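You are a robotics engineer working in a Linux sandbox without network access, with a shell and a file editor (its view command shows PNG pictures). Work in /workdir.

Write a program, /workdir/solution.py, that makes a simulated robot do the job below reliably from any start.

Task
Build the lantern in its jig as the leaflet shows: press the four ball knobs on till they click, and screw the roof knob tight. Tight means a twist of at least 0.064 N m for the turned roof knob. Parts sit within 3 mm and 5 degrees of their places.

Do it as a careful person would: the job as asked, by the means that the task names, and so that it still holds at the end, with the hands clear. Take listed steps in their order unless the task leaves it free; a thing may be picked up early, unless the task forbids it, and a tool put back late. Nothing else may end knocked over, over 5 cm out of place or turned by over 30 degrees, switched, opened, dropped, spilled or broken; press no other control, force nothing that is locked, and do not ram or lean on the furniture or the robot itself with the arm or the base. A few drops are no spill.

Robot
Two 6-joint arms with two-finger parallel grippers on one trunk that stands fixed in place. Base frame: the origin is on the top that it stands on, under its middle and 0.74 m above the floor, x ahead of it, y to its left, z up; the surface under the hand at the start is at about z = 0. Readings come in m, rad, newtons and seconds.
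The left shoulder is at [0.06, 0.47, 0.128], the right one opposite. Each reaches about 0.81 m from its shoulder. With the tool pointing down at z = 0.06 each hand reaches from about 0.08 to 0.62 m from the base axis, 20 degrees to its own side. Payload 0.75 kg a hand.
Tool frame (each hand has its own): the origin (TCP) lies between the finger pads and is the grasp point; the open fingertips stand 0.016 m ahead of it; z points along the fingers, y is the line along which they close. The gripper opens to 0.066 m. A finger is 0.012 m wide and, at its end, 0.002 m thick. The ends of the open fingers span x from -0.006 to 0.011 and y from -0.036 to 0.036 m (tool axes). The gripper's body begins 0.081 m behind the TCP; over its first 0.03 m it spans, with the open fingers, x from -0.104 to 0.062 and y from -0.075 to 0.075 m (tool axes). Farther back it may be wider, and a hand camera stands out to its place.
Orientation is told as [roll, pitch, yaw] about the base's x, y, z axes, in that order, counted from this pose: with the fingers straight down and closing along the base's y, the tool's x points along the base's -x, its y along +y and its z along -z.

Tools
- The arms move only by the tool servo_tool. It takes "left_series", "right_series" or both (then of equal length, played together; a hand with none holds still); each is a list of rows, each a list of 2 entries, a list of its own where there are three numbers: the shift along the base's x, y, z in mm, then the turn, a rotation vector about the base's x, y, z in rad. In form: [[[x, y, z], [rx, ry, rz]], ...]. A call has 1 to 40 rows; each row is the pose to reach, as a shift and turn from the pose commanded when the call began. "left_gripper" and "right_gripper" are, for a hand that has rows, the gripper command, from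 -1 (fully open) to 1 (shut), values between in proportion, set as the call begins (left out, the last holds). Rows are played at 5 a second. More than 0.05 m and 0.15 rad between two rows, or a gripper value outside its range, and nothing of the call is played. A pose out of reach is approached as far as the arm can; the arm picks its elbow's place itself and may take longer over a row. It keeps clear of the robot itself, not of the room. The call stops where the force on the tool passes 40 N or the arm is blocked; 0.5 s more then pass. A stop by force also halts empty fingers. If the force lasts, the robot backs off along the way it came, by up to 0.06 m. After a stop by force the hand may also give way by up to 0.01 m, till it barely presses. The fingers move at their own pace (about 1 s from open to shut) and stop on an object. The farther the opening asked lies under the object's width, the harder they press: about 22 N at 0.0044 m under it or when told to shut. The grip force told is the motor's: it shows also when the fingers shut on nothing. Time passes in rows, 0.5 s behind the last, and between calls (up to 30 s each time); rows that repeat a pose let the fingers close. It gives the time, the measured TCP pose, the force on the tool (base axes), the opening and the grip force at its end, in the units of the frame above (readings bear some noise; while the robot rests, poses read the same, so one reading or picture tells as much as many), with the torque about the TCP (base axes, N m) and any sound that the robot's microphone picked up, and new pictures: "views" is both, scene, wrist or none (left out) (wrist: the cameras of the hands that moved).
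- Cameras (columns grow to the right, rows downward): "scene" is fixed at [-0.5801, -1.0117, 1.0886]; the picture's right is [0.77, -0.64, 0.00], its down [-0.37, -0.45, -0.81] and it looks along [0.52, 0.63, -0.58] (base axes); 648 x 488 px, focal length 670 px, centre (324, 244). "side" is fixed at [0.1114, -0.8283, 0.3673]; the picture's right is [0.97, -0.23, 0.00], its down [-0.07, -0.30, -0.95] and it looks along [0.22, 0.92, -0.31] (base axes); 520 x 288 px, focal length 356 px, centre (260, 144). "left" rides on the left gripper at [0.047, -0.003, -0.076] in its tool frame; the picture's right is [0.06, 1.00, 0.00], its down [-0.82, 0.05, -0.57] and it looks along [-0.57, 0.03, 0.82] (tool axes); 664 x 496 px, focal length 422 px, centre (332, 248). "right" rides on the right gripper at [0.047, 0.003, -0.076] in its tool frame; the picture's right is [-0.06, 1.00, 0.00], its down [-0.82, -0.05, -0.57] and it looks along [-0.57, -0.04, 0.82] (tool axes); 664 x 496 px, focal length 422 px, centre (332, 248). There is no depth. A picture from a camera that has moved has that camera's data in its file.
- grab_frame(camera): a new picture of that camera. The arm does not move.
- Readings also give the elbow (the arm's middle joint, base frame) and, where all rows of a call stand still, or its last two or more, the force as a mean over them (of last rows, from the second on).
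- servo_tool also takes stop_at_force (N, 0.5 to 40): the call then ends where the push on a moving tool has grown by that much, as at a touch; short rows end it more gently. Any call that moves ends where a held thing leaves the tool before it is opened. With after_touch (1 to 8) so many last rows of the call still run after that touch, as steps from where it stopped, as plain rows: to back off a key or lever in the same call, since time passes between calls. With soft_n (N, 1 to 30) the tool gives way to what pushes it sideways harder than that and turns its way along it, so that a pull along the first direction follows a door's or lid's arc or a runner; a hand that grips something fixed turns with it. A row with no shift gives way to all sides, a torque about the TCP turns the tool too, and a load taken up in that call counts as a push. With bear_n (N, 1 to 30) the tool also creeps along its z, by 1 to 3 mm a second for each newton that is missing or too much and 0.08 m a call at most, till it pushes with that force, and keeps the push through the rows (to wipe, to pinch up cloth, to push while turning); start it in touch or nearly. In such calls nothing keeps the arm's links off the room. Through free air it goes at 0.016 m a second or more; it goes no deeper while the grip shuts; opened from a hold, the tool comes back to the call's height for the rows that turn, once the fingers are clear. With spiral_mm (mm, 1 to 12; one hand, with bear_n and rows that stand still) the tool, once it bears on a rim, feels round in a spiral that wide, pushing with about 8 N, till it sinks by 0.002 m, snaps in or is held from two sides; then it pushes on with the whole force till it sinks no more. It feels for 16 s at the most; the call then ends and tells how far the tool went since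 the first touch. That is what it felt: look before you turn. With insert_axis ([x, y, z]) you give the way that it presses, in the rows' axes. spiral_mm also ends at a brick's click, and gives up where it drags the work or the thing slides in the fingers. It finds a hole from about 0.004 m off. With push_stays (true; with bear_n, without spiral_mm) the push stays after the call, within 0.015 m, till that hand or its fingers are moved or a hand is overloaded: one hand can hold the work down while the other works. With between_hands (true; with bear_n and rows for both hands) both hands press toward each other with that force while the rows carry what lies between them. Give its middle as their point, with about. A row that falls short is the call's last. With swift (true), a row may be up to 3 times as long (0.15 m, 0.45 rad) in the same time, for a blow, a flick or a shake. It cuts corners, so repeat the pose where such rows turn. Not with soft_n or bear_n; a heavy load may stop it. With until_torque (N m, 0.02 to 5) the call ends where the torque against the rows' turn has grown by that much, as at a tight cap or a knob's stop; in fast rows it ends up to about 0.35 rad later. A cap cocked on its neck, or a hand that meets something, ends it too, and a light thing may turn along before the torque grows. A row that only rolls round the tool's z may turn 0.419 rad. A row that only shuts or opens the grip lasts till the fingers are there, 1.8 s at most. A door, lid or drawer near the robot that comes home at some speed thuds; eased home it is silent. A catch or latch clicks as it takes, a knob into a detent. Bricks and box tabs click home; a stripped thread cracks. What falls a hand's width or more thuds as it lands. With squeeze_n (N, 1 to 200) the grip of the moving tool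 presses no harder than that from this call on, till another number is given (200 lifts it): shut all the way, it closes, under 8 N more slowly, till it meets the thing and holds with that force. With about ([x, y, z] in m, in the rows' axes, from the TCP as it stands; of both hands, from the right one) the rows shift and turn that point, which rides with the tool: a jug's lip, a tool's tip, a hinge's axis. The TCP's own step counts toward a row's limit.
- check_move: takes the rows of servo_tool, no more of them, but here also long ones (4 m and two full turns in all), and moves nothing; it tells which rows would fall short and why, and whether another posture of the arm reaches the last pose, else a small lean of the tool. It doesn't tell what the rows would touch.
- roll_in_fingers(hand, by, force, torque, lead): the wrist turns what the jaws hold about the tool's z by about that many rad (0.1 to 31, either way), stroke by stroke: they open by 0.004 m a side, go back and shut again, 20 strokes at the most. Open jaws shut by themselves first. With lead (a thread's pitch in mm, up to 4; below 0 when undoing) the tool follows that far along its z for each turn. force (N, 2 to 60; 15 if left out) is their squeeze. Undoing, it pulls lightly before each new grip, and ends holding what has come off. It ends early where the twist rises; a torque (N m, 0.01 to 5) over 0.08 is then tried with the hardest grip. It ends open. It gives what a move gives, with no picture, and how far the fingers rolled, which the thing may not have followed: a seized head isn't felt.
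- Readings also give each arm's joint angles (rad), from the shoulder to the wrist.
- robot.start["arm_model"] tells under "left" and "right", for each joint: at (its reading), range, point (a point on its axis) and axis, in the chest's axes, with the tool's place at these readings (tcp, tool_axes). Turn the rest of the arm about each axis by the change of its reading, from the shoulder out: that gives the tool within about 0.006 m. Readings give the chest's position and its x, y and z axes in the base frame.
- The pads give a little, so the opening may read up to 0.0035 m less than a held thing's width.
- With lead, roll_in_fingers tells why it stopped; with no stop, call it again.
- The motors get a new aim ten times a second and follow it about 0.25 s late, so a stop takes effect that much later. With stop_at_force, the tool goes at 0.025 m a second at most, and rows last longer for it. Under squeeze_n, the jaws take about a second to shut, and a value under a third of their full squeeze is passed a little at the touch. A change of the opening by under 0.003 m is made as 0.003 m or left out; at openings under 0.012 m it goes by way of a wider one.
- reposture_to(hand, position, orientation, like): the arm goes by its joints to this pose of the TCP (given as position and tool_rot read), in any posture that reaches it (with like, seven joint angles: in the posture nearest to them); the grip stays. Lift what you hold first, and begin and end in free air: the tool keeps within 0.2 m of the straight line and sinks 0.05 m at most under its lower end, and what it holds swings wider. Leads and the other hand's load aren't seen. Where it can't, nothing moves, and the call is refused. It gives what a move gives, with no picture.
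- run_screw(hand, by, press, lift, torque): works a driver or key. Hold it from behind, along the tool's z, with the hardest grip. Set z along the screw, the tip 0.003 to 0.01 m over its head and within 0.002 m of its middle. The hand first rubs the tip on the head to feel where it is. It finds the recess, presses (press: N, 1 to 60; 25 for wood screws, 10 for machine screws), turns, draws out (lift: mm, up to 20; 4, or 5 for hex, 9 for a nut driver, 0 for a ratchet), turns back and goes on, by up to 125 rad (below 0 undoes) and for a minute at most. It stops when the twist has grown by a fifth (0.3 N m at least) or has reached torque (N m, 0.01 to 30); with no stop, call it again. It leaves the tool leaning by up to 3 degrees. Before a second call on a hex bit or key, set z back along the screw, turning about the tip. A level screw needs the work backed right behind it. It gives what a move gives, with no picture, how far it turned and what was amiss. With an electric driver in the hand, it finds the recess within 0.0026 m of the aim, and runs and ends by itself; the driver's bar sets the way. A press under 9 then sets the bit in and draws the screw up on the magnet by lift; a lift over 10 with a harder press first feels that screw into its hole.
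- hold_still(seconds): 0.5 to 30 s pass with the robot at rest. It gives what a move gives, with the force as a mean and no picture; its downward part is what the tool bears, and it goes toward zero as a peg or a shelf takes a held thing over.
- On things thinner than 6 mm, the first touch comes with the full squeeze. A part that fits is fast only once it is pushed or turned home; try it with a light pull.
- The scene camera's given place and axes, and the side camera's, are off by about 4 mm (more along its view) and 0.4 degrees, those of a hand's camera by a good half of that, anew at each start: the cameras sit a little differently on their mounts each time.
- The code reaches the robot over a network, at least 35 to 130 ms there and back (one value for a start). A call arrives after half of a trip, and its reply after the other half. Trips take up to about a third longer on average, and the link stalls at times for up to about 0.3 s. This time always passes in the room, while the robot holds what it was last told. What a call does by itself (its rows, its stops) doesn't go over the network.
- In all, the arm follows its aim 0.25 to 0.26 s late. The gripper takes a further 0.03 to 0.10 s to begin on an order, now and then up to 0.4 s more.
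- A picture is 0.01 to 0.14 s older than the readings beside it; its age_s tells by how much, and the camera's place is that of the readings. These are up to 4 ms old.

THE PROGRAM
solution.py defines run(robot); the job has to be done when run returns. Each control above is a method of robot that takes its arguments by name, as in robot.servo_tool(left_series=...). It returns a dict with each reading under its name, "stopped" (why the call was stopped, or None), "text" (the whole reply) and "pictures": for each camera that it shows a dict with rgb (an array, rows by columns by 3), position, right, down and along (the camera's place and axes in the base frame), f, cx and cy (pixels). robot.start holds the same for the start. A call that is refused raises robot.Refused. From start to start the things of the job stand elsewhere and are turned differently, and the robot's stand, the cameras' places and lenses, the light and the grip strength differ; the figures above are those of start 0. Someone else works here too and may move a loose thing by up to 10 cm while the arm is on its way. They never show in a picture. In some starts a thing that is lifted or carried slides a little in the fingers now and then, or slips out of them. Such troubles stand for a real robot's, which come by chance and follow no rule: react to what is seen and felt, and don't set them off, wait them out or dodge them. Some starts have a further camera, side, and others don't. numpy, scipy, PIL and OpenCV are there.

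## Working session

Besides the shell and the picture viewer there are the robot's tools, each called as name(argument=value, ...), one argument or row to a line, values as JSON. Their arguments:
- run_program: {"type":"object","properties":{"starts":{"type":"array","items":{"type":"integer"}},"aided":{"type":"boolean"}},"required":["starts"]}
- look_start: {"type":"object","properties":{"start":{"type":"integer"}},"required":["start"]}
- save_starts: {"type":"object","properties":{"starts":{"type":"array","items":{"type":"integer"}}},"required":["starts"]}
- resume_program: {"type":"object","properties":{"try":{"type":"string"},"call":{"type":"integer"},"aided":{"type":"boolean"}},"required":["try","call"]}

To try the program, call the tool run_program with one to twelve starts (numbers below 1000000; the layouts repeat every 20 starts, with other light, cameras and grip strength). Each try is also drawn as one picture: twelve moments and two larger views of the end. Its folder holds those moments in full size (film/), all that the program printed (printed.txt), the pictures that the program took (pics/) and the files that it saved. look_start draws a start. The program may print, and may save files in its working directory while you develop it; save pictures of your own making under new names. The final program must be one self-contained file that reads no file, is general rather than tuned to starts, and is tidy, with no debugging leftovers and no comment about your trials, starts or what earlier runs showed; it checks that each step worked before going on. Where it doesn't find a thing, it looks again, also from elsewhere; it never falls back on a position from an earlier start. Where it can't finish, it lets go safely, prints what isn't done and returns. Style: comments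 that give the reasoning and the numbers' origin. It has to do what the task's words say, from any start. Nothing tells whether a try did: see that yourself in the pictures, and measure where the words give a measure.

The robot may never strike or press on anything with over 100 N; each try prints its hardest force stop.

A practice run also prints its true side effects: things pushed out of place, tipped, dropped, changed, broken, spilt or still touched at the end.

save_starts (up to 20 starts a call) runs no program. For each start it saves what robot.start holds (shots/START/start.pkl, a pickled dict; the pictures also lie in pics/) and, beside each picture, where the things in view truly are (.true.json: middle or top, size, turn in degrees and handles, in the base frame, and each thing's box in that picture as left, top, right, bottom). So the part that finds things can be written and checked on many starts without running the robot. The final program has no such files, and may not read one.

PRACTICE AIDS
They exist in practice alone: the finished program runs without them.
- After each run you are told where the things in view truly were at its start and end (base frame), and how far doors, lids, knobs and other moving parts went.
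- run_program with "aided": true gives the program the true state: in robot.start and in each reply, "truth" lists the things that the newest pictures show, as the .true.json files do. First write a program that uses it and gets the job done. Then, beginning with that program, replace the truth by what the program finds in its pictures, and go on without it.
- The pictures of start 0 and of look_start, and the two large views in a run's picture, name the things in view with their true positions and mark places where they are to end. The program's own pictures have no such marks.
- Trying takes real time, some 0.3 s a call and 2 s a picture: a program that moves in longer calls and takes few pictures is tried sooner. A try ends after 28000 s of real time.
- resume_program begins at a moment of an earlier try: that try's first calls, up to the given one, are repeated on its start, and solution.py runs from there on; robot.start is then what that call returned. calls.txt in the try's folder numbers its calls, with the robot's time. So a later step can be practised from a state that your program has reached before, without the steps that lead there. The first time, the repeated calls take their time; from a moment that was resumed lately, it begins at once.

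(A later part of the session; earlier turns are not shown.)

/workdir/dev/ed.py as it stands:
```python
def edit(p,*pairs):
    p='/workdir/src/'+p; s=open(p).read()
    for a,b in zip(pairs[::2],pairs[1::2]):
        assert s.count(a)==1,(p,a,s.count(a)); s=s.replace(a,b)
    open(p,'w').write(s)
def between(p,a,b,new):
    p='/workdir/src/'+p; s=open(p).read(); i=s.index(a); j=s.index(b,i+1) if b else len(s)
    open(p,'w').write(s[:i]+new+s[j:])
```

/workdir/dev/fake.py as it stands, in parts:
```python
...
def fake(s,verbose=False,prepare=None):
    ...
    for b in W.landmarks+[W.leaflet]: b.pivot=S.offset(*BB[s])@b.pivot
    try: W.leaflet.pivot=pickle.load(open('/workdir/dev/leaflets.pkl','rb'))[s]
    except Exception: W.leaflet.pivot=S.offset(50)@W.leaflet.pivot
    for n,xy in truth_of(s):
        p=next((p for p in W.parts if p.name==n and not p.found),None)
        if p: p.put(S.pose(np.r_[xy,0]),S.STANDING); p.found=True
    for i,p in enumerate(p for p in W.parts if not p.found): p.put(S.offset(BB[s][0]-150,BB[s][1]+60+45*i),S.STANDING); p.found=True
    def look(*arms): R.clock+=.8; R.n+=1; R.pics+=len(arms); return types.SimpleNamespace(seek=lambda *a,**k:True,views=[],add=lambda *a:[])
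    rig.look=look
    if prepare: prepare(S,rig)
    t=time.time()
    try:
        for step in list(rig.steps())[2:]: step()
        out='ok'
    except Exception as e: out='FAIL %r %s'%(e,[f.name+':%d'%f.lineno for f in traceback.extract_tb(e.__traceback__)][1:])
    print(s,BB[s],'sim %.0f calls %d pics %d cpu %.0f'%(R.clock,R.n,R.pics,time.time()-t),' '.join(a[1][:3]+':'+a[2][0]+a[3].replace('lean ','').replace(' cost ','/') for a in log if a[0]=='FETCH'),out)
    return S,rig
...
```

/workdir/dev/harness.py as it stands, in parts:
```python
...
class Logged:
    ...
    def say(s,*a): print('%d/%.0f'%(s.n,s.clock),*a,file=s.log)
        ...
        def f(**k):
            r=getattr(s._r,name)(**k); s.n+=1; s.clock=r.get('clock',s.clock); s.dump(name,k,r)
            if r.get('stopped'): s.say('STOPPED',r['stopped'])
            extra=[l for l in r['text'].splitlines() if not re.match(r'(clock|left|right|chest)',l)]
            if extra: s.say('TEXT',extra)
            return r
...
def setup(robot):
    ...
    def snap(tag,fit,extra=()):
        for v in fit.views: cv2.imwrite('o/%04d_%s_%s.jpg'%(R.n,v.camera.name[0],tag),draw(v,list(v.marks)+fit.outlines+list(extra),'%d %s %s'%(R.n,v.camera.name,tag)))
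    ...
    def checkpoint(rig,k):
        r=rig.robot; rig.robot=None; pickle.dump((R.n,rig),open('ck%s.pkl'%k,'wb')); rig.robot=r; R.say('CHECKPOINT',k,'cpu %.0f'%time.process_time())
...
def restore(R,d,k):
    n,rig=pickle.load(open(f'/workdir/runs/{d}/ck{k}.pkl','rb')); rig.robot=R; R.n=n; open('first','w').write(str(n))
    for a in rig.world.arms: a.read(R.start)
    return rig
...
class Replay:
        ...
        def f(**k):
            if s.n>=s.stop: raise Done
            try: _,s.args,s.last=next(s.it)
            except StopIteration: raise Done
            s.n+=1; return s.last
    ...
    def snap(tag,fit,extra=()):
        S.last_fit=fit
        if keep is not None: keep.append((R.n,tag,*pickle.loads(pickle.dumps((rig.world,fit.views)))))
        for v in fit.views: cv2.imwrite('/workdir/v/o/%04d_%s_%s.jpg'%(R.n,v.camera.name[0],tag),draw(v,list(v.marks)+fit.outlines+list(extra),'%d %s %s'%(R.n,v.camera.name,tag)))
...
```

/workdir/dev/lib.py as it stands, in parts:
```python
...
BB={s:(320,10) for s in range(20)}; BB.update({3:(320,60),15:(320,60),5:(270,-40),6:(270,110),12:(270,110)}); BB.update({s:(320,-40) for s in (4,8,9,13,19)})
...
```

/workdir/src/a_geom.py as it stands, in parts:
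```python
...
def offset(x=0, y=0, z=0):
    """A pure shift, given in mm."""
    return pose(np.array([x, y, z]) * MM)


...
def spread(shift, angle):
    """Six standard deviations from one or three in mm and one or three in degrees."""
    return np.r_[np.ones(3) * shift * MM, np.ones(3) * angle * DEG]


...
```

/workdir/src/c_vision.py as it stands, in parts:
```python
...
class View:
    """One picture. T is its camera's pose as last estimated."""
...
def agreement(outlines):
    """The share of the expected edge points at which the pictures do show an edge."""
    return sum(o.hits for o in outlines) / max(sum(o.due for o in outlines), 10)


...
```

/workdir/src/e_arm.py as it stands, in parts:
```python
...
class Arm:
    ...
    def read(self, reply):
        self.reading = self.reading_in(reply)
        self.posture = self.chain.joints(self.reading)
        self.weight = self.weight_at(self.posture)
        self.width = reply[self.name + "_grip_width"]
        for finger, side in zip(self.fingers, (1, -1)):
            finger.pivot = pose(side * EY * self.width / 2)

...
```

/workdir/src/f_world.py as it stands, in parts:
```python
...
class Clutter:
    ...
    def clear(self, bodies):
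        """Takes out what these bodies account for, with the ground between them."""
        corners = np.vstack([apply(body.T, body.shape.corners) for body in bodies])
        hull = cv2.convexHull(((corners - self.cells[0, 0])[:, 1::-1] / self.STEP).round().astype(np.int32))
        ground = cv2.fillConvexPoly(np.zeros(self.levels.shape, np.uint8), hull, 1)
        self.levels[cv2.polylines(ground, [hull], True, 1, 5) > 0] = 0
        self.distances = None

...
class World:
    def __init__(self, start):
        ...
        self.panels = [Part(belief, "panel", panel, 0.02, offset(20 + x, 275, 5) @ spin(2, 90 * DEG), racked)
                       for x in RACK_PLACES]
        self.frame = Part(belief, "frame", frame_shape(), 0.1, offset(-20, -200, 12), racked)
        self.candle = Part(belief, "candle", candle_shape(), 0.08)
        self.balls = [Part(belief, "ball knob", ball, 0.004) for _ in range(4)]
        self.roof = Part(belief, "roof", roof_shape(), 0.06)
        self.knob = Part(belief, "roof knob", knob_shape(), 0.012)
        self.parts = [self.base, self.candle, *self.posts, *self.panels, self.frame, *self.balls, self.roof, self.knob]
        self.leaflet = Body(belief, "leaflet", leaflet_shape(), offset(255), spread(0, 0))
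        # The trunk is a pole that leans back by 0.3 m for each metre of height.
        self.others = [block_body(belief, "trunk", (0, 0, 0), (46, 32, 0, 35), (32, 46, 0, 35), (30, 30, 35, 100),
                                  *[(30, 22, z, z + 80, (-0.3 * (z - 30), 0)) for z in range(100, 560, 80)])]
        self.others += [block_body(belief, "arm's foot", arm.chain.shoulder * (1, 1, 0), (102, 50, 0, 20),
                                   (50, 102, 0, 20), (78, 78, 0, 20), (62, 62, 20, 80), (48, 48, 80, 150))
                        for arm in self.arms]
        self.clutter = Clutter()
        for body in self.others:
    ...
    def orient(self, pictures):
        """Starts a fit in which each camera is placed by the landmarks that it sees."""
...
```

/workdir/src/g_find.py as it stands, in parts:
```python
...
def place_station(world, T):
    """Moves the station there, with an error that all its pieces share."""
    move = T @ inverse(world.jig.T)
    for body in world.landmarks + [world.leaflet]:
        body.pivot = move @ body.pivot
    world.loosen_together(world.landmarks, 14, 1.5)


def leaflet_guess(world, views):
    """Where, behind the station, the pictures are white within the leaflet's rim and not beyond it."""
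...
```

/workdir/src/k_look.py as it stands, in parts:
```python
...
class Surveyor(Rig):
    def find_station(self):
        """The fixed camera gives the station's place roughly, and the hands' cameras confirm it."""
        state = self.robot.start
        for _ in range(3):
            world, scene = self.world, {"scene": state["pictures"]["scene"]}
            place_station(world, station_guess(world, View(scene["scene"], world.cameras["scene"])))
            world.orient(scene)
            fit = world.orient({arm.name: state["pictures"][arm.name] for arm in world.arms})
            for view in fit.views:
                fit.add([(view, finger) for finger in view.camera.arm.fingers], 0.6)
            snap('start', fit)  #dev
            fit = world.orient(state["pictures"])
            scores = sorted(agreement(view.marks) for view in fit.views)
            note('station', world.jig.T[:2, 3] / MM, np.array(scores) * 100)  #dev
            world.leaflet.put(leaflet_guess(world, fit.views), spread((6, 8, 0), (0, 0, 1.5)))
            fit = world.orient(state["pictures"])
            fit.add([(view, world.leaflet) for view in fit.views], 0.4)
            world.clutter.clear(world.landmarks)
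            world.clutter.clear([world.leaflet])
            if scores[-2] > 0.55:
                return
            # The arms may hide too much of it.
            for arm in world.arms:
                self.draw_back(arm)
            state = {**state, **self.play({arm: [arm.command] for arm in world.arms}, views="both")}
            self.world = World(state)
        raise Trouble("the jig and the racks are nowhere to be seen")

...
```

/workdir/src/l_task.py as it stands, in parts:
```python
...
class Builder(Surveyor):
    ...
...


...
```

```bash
            part.built = near and self.inspect(part, [spread(0, 0), spread((2, 2, 8), 3)])
            if not part.built:
                part.put(part.source, spread(1, 1))
                self.search(part)
        elif not part.found:
            self.search(part)
        self.world.shake()

    def sweep(self, arm, axis, grip, a, b, force):
        """Circles the hand about the upright axis from angle a to b, bearing down on it."""
        postures = arm.joints(axis @ spin(2, a + (b - a) * eased(3 + int(abs(b - a) / 0.135))) @ grip)
        return self.follow(arm, postures, np.array([-force * arm.chain.jacobian(q, axis[:3, 3])[2] for q in postures]))

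    def start_thread(self, arm):
        """Turns the knob as far as the grip in which it came allows, so that it stays on."""
        knob = arm.held
        axis, grip = pose(knob.T[:3, 3]) @ spin(2, yaw_of(knob.T)), inverse(knob.local)
        angles = np.arange(0, -120, -4) * DEG
        tools = axis @ spin(2, angles) @ grip
        q = arm.joints(np.array([tools, tools @ offset(z=-50)]))
        reach = np.argmin(np.r_[(arm.chain.allows(q) & (q[..., 2] > 30 * DEG)).all(0), False])
        if reach > 1 and self.draw_back(self.world.other(arm)):
            self.sweep(arm, axis, grip, 0, angles[reach - 1], 2)

    def screw(self):
        world, knob, roof = self.world, self.world.knob, self.world.roof

        def height():
            return (inverse(roof.T) @ knob.T)[2, 3] / MM

        def axis():
            return pose(apply(roof.T, max(height(), ROOF_TOP) * MM * EZ))

        stroke = plan_stroke(world, axis())
        if stroke is None:
            raise Trouble("no hand can turn the roof knob")
        arm, grip, start, span = stroke
        note('STROKES', arm.name, 'lean %.0f span %.0f' % (np.arcsin(grip[0, 2]) / DEG, span / DEG))  #dev
        middle = start - span / 2
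        postures = arm.joints(axis() @ spin(2, np.linspace(start, start - span, 8)) @ grip)
        self.travel(arm, arm.joints(axis() @ spin(2, middle) @ grip @ offset(z=-35)), postures, **opening(arm, 50 * MM))
        arm.claim = postures
        self.glide(arm, axis() @ spin(2, middle) @ grip)
        self.sweep(arm, axis(), grip, middle, start, 0)
        self.watch(world.other(arm), knob, [roof], axis()[None, :3, 3], [])
        squeezes = [5, 5, 3, 8, 12, 17, 200, 200, 5]
        for count in range(50):
            world.shake()
            roof.loosen(spread((0.4, 0.4, 0.1), (0.3, 0.3, 1)))
            self.locate(knob, world.arms, [spread((0.7, 0.7, 0.7), 0.5), spread(2, 2)])
            seated = height() < ROOF_TOP + 0.5 or len(squeezes) < 9 or count * span > 45
            if not squeezes:
                break
            squeeze = squeezes.pop(0) if seated else 5
            self.settle(arm, axis() @ spin(2, start) @ grip, PAD, spread((1, 1, 1.5), 1.5), 4)
            self.grip(arm, 0, squeeze_n=squeeze)
            width = arm.width
            reply = self.sweep(arm, axis(), grip, start, start - span, 1.5)
            truth = [t for t in self.robot.grab_frame(camera='scene').get('truth', []) if 'roof' in t['name']] if seated or count % 3 == 0 else []  #dev
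            note('STROKE h %.1f sq %d w %.1f %.1f twist %.3f' % (height(), squeeze, width / MM, arm.width / MM, np.dot(reply[arm.name + '_moment'], arm.reading[:3, 2])), difference(arm.T @ pose(PAD), axis() @ spin(2, start - span) @ grip @ pose(PAD)) / spread(1, 1), [(t['yaw'], t['tilt'], t['foot_top_z'][0]) for t in truth])  #dev
            self.grip(arm, 46 * MM)
            self.sweep(arm, axis(), grip, start - span, start, 0)
        self.sweep(arm, axis(), grip, start, middle, 0)
        self.glide(arm, arm.T @ offset(z=-45))
        arm.claim = []

    def build_next(self):
        """Of the first step that is not complete, the hardest joint goes first, while there is
        most room and most choice. False if all parts are in."""
        world = self.world
        for parts, joints in assembly(world):
            joints = [joint for joint in joints if all(part.joint != joint.name for part in parts)]
            parts = [part for part in parts if not part.joint]
            if parts:
                break
        else:
            return False
        for part in parts:
            if not part.found:
                self.search(part)
        plans = [[plan_grip(world, part, joint.seat(), LIFT, joint.depth + joint.over) for joint in joints]
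                 for part in parts]
        costs = np.array([[plan.cost if plan else 99 for plan in row] for row in plans])
        i, j = max(zip(*linear_sum_assignment(costs**2)), key=lambda pair: costs[pair] % 99)
        self.set_in(parts[i], joints[j])
        return True

    def steps(self):  #dev
        return [self.find_station, lambda: self.survey(self.world.parts, least=4)] + [self.build_next] * 16 + [self.screw, lambda: [self.draw_back(a) for a in self.world.arms]]  #dev


def holds(arm, part):
    """The pads give by up to 3.5 mm, and a thin part touches where the fingers' faces recede."""
    width = GRIPS[part.name][0] * MM
    return max(width - 6 * MM, 0.6 * MM) < arm.width < width + 2 * MM
E
cat > /tmp/e.py <<'E'
import sys; sys.path[:0]=['/workdir/dev']
from ed import *
edit('b_shapes.py','FRAME_THICKNESS = 10\n','FRAME_THICKNESS = 10\nROOF_TOP = 60\nSTUD_TOP = 69\n')
edit('h_plan.py','\nPlan = coll','LIFT = 35               # mm; enough to clear the racks\n\nPlan = coll')
between('g_find.py','def station_guess','    span =','''def station_guess(world, view):
    """Where the dark brown tops of jig, racks and frame best match the picture, seen from above."""
    step = 4 * MM
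    cells = grid(np.arange(-0.3, 1.0, step), np.arange(-0.8, 0.8, step), 22 * MM)
    pixels = view.project(cells)
    pale, bright = view.tones_at(pixels)
    evidence = np.float32(view.inside(pixels) * (pale < 0.2) * np.clip((0.6 - bright) / 0.2, -1, 1))
''')
E
python3 /tmp/e.py; cd dev; export OMP_NUM_THREADS=1 OPENBLAS_NUM_THREADS=1; cat > t11.py <<'E'
import harness,numpy as np,sys,pickle,types,time
from lib import BB
S=harness.load(); np.set_printoptions(precision=0,suppress=True); out={}
for s in range(int(sys.argv[1]),int(sys.argv[2])):
    st=pickle.load(open(f'/workdir/shots/{s}/start.pkl','rb'))
    if 'noside' in sys.argv: st['pictures'].pop('side',0)
    rig=S.Builder(types.SimpleNamespace(start=st,Refused=KeyError)); L=[]; S.note=lambda *a:L.append(a); t=time.time()
    try: rig.find_station(); ok=''
    except Exception as e: ok=repr(e)
    W=rig.world; T=S.inverse(W.jig.T)@W.leaflet.T; out[s]=W.leaflet.T
    print(s,L[0][1]-BB[s%20],L[0][2],'leaflet',T[:2,3]*1e3,'%.1f'%(S.yaw_of(T)/S.DEG),'%.1f'%(W.leaflet.doubt*1e3),'%.0fs'%(time.time()-t),ok)
if len(sys.argv)==3 and sys.argv[1]=='0': pickle.dump(out,open('leaflets.pkl','wb'))
E
(python3 t11.py 0 20 > /tmp/f1 & python3 t11.py 0 20 noside > /tmp/f2; wait); paste /tmp/f1 /tmp/f2
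```

```text
0 [ 2. -2.] [79. 81. 87. 91.] leaflet [263.   4.] -0.2 3.1 3s 	0 [ 3. -3.] [81. 87. 91.] leaflet [262.   4.] -0.3 3.5 3s 
1 [-0. -1.] [76. 80. 86. 88.] leaflet [180.  93.] -0.8 2.6 3s 	1 [-3. -1.] [81. 86. 87.] leaflet [180.  93.] -0.8 3.0 3s 
2 [ 2. -5.] [76. 83. 84. 91.] leaflet [265.  -1.] -0.1 2.9 2s 	2 [ 2. -5.] [83. 84. 91.] leaflet [265.  -1.] -0.2 3.4 2s 
3 [-1.  1.] [79. 80. 88. 90.] leaflet [259.  49.] 0.9 3.0 2s 	3 [-1.  2.] [80. 88. 90.] leaflet [259.  50.] 1.0 3.5 2s 
4 [ 2. -2.] [76. 79. 87. 89.] leaflet [265.   0.] -0.0 2.9 2s 	4 [ 1. -4.] [79. 87. 89.] leaflet [266.   1.] 0.0 3.4 2s 
5 [-1. -2.] [78. 83. 88. 89.] leaflet [265.   0.] 0.0 2.7 2s 	5 [-3. -1.] [83. 88. 89.] leaflet [265.   0.] 0.0 3.4 2s 
6 [-2. -1.] [ 0. 74. 84. 93.] leaflet [266.   0.] 0.2 3.2 2s 	6 [-3. -2.] [ 0. 84. 93.] leaflet [266.   0.] 0.3 3.8 2s 
7 [0. 6.] [79. 81. 87. 92.] leaflet [253.   9.] -0.2 2.7 2s 	7 [-1.  6.] [79. 87. 92.] leaflet [253.   9.] -0.3 3.0 2s 
8 [3. 0.] [74. 77. 79. 88.] leaflet [266.   1.] 0.1 3.1 2s 	8 [3. 0.] [74. 80. 89.] leaflet [266.   0.] 0.2 3.5 2s 
9 [ 0. -3.] [77. 80. 84. 85.] leaflet [247.   8.] -0.3 2.7 2s 	9 [ 1. -3.] [80. 84. 85.] leaflet [249.   8.] -0.2 3.4 2s 
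10 [ 4. -3.] [81. 81. 87. 89.] leaflet [248.  45.] 2.8 3.0 2s 	10 [ 6. -4.] [81. 87. 89.] leaflet [248.  44.] 2.8 3.5 2s 
11 [2. 2.] [80. 83. 86. 91.] leaflet [257. -10.] -0.4 2.7 3s 	11 [1. 3.] [83. 86. 91.] leaflet [257. -10.] -0.4 2.9 2s 
12 [ 0. -2.] [ 0. 75. 81. 87.] leaflet [261. -15.] 0.9 3.2 2s 	12 [ 1. -3.] [ 0. 81. 87.] leaflet [260. -15.] 0.9 3.7 2s 
13 [-3. -5.] [79. 79. 88. 90.] leaflet [265.   0.] 0.1 3.0 2s 	13 [-4. -6.] [79. 88. 90.] leaflet [265.   0.] 0.1 3.4 2s 
14 [ 3. -0.] [77. 83. 88. 90.] leaflet [265.   0.] -0.1 2.8 2s 	14 [4. 1.] [83. 88. 90.] leaflet [265.   0.] -0.1 3.2 2s 
15 [ 3. -2.] [79. 83. 85. 88.] leaflet [ 234. -104.] 0.7 2.6 3s 	15 [ 3. -3.] [83. 85. 88.] leaflet [ 233. -104.] 0.6 2.9 2s 
16 [-1.  1.] [71. 82. 87. 91.] leaflet [254. -25.] 0.6 2.9 2s 	16 [-1.  2.] [82. 87. 91.] leaflet [254. -25.] 0.6 3.4 2s 
17 [-2.  0.] [74. 76. 87. 89.] leaflet [234.  27.] -0.3 2.8 3s 	17 [-2. -0.] [74. 87. 89.] leaflet [234.  27.] -0.3 3.2 2s 
18 [3. 0.] [78. 82. 89. 90.] leaflet [265.  -0.] -0.1 2.9 2s 	18 [3. 0.] [82. 89. 90.] leaflet [265.   0.] -0.1 3.5 2s 
19 [0. 3.] [73. 80. 86. 88.] leaflet [266.   1.] 0.1 2.6 2s 	19 [-1.  3.] [80. 86. 88.] leaflet [262.  -0.] 0.1 2.8 3s 
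```

```bash
cd /workdir && export OMP_NUM_THREADS=1 OPENBLAS_NUM_THREADS=1 && cat > /tmp/e.py <<'E'
import sys; sys.path[:0]=['/workdir/dev']
from ed import *
between('k_look.py','            world, scene = self.world','            world.clutter.clear(world.landmarks)','''            world, scene = self.world, state["pictures"]["scene"]
            place_station(world, station_guess(world, View(scene, world.cameras["scene"])))
            fit = world.orient({"scene": scene, **state["pictures"]})
            scores = sorted(agreement(view.marks) for view in fit.views)
            for view in fit.views:
                if view.camera.arm:
                    fit.add([(view, finger) for finger in view.camera.arm.fingers], 0.6)
            world.leaflet.pivot = leaflet_guess(world, fit.views)
            fit.add([(view, world.leaflet) for view in fit.views], 0.4)
            snap('start', fit)  #dev
            note('station', world.jig.T[:2, 3] / MM, np.array(scores) * 100)  #dev
''')
edit('f_world.py','offset(255), spread(0, 0))','offset(255), spread((6, 8, 0), (0, 0, 1.5)))')
s=open('/workdir/dev/fake.py').read()
s=s.replace("    rig.look=look\n","""    rig.look=look
    C=W.clutter; y=C.cells[...,1]*1e3-BB[s][1]; C.levels[:]=np.where(C.cells[...,0]>.19,np.where(y<-530,9,np.where(y<-480,3,0)),0)
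""").replace("for step in list(rig.steps())[2:]: step()","for step in list(rig.steps())[2:]: step()").replace("for a in log if a[0]=='FETCH'),out)","for a in log if a[0]=='FETCH'),[a[1:] for a in log if a[0] in('STROKES','MISHAP')][:3],out)")
open('/workdir/dev/fake.py','w').write(s)
E
python3 /tmp/e.py; (cd dev; python3 t11.py 0 20 | cut -c1-70 | sed -n '2p;7p;11p;16p') ; (python3 dev/fake.py 0 1 2 3 4 5 6 7 8 9 > /tmp/f1 & python3 dev/fake.py 10 11 12 13 14 15 16 17 18 19 >/tmp/f2; wait); cat /tmp/f1 /tmp/f2 | sed 's/calls [0-9]* pics [0-9]* //; s/pos://g; s/pan://g; s/bal://g'
```

```text
1 [-0. -1.] [76. 80. 85. 86.] leaflet [180.  93.] -0.8 2.6 2s 
6 [-4. -1.] [ 0. 74. 85. 93.] leaflet [266.   0.] 0.1 3.3 2s 
10 [ 1. -1.] [81. 81. 87. 87.] leaflet [248.  44.] 2.8 3.1 2s 
15 [ 3. -2.] [79. 80. 84. 88.] leaflet [ 233. -104.] 0.7 2.7 2s 
Still running in the background as job /tmp/bash_jobs.1000/00a3a9437303 (pid 4369).
```

```bash
tail -20 /tmp/bash_jobs.1000/00a3a9437303/stdout
```

```text
0 (320, 10) sim 1306 cpu 52 can:l15/0.5 r40/1.1 l25/0.6 l20/0.4 l10/0.2 l60/6.4 l40/1.6 l-30/1.2 l-30/0.9 fra:r-20/0.6 r40/1.8 r30/1.3 r-25/0.9 r15/0.8 roo:r35/0.8 roo:l30/1.0 [('left', 'lean 35 span 152')] ok
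1 (320, 10) sim 1295 cpu 63 can:r15/0.4 r40/1.1 l25/0.6 l20/0.4 l10/0.2 l60/6.4 l40/1.6 l-30/1.2 l-30/0.9 fra:r-25/0.6 r-35/1.7 l20/1.0 r-25/0.9 r15/0.7 roo:r35/0.9 roo:l25/1.1 [('left', 'lean 35 span 152')] ok
2 (320, 10) sim 1301 cpu 57 can:r20/0.5 r40/1.1 l25/0.6 l20/0.4 l10/0.2 l60/6.4 l40/1.6 l-30/1.2 l-30/0.9 fra:r-20/0.6 l-20/1.0 r-25/1.0 l-10/0.7 r-15/0.7 roo:r35/0.8 roo:l30/1.2 [('left', 'lean 35 span 152')] ok
3 (320, 60) sim 1337 cpu 58 can:l10/0.2 l-25/0.7 l15/0.4 l15/0.3 l10/0.2 l45/2.6 l-35/1.1 l-20/0.7 l-25/0.6 fra:l25/0.7 r30/1.2 l25/1.2 r20/0.9 l5/0.5 roo:r-40/1.2 roo:l20/0.9 [('left', 'lean 0 span 270')] ok
4 (320, -40) sim 1302 cpu 50 can:l20/0.5 r35/0.8 l-25/0.7 r30/0.6 l15/0.4 r50/3.0 l50/2.5 l45/2.2 l-35/1.3 fra:r-15/0.4 r-30/1.4 r-25/0.9 r-20/0.8 r10/0.5 roo:r25/0.6 roo:r25/1.0 [('right', 'lean 25 span 172')] ok
5 (270, -40) sim 1366 cpu 58 can:r-10/0.2 r30/0.6 r25/0.5 l20/0.4 l15/0.3 r50/2.4 l40/1.9 l40/1.8 l-30/1.2 fra:r10/0.4 r-30/1.2 r20/0.8 r-15/0.7 r5/0.5 roo:r20/0.4 roo:r20/0.8 [('right', 'lean 0 span 270')] ok
6 (270, 110) sim 1346 cpu 53 can:l-5/0.1 l15/0.3 l10/0.2 l5/0.2 l5/0.1 l-30/1.1 l-20/0.6 l-15/0.5 l15/0.4 fra:l15/0.3 r35/1.4 r25/1.1 l-20/0.9 l20/0.9 roo:r-45/1.5 roo:l-15/0.7 [('left', 'lean 0 span 270')] ok
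7 (320, 10) sim 1334 cpu 55 can:l15/0.4 r40/1.1 l25/0.6 l20/0.4 l10/0.2 l60/6.4 l40/1.6 l-30/1.2 l-30/0.9 fra:r-25/0.6 r40/1.8 r-30/1.3 r20/1.0 r-15/0.7 roo:r-30/0.9 roo:r30/1.1 [('left', 'lean 35 span 152')] ok
8 (320, -40) sim 1323 cpu 49 can:r30/0.8 r35/0.8 l-25/0.7 r30/0.6 l15/0.4 r50/3.0 l50/2.5 l45/2.2 l-35/1.3 fra:r-15/0.4 r30/1.3 r-25/0.9 r15/0.7 r10/0.5 roo:r25/0.6 roo:r25/0.9 [('right', 'lean 25 span 172')] ok
9 (320, -40) sim 1315 cpu 47 can:r15/0.3 r35/0.8 l-25/0.7 r30/0.6 l15/0.4 r50/3.0 l50/2.5 l45/2.2 l-35/1.3 fra:r-15/0.4 r30/1.3 r-25/0.9 r15/0.7 r-10/0.6 roo:r25/0.6 roo:r-25/1.0 [('right', 'lean 25 span 172')] ok
10 (320, 10) sim 1305 cpu 49 can:l20/0.5 r40/1.1 l25/0.6 l20/0.4 l10/0.2 l60/6.4 l40/1.6 l-30/1.2 l-30/0.9 fra:r-20/0.7 r40/1.8 r30/1.3 r-25/0.9 r15/0.8 roo:r-30/0.9 roo:r30/1.2 [('left', 'lean 35 span 152')] ok
11 (320, 10) sim 1286 cpu 57 can:l10/0.4 r40/1.1 l25/0.6 l20/0.4 l10/0.2 l60/6.4 l40/1.6 l-30/1.2 l-30/0.9 fra:r-25/0.6 r40/1.8 r30/1.3 r-25/0.9 r15/0.7 roo:r-30/0.9 roo:l30/1.1 [('left', 'lean 35 span 152')] ok
12 (270, 110) sim 1344 cpu 57 can:l-5/0.1 l15/0.3 l10/0.2 l5/0.2 l5/0.1 l-30/1.1 l-20/0.6 l-15/0.5 l15/0.4 fra:l15/0.3 r-35/1.4 r25/1.1 l10/0.6 l-5/0.5 roo:r-45/1.7 roo:l15/0.6 [('left', 'lean 0 span 270')] ok
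13 (320, -40) sim 1325 cpu 49 can:l20/1.0 r35/0.8 l-25/0.7 r30/0.6 l15/0.4 r50/2.9 l50/2.5 l45/2.2 l-35/1.3 fra:r-15/0.4 r-30/1.3 r-25/0.9 r15/0.8 r10/0.6 roo:r25/0.6 roo:r-25/1.0 [('right', 'lean 25 span 172')] ok
14 (320, 10) sim 1319 cpu 48 can:l20/0.5 r40/1.1 l25/0.6 l20/0.4 l10/0.2 l60/6.4 l40/1.6 l-30/1.2 l-30/0.9 fra:r-15/0.7 r25/1.3 l25/1.2 r15/0.8 l15/0.7 roo:r35/0.8 roo:r30/1.3 [('left', 'lean 35 span 152')] ok
15 (320, 60) sim 1334 cpu 59 can:r25/0.8 l-25/0.7 l15/0.4 l15/0.3 l10/0.2 l45/2.6 l-35/1.1 l-20/0.7 l-25/0.6 fra:l25/0.7 r40/1.8 r-30/1.2 r-20/1.0 l-15/0.7 roo:r-40/1.2 roo:l25/0.9 [('left', 'lean 0 span 270')] ok
16 (320, 10) sim 1336 cpu 50 can:l15/0.3 r40/1.1 l25/0.6 l20/0.4 l10/0.2 l60/6.4 l40/1.6 l-30/1.2 l-30/0.9 fra:r-20/0.6 l-20/1.0 r-25/0.9 l20/0.9 r15/0.7 roo:r35/0.9 roo:l30/1.3 [('left', 'lean 35 span 152')] ok
17 (320, 10) sim 1269 cpu 53 can:r15/0.4 r40/1.1 l25/0.6 l20/0.4 l10/0.2 l60/6.4 l40/1.6 l-30/1.2 l-30/0.9 fra:r-20/0.6 r-40/1.8 l30/1.5 r-25/1.0 r-15/0.8 roo:r35/0.8 roo:l30/1.1 [('left', 'lean 35 span 152')] ok
18 (320, 10) sim 1322 cpu 53 can:l15/0.3 r40/1.1 l25/0.6 l20/0.4 l10/0.2 l60/6.4 l40/1.6 l-30/1.2 l-30/0.9 fra:r-20/0.6 r40/1.8 r30/1.3 r-25/1.0 r-15/0.7 roo:r35/0.8 roo:l-30/1.3 [('left', 'lean 35 span 152')] ok
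19 (320, -40) sim 1348 cpu 54 can:r20/0.5 r35/0.8 l-25/0.7 r30/0.6 l15/0.4 r50/3.0 l50/2.5 l45/2.2 l-35/1.3 fra:r-15/0.4 l-25/1.3 r-25/1.0 r-20/0.8 r10/0.6 roo:r25/0.6 roo:l35/1.6 [('right', 'lean 25 span 172')] ok
```

```bash
cd /workdir && cat > dev/stub.py <<'E'
import sys,traceback
sys.path[:0]=['/workdir/dev']
import harness
def run(robot):
    S,R=harness.setup(robot); cfg=open('/workdir/dev/cfg').read().split()
    a,b=int(cfg[0]),int(cfg[1])
    rig=harness.restore(R,cfg[2],a) if a else S.Builder(R)
    for k,step in list(enumerate(rig.steps()))[a:b]:
        try:
            step(); S.checkpoint(rig,k+1)
        except Exception as e:
            R.say('FAIL',k,repr(e),[f.name+':%d'%f.lineno for f in traceback.extract_tb(e.__traceback__)][1:])
            return
E
cp dev/stub.py solution.py; echo "0 20" > dev/cfg; git -C /workdir status 2>/dev/null | head -1; mkdir -p bak; cp -r src bak/src017
```

```text
(no output)
```

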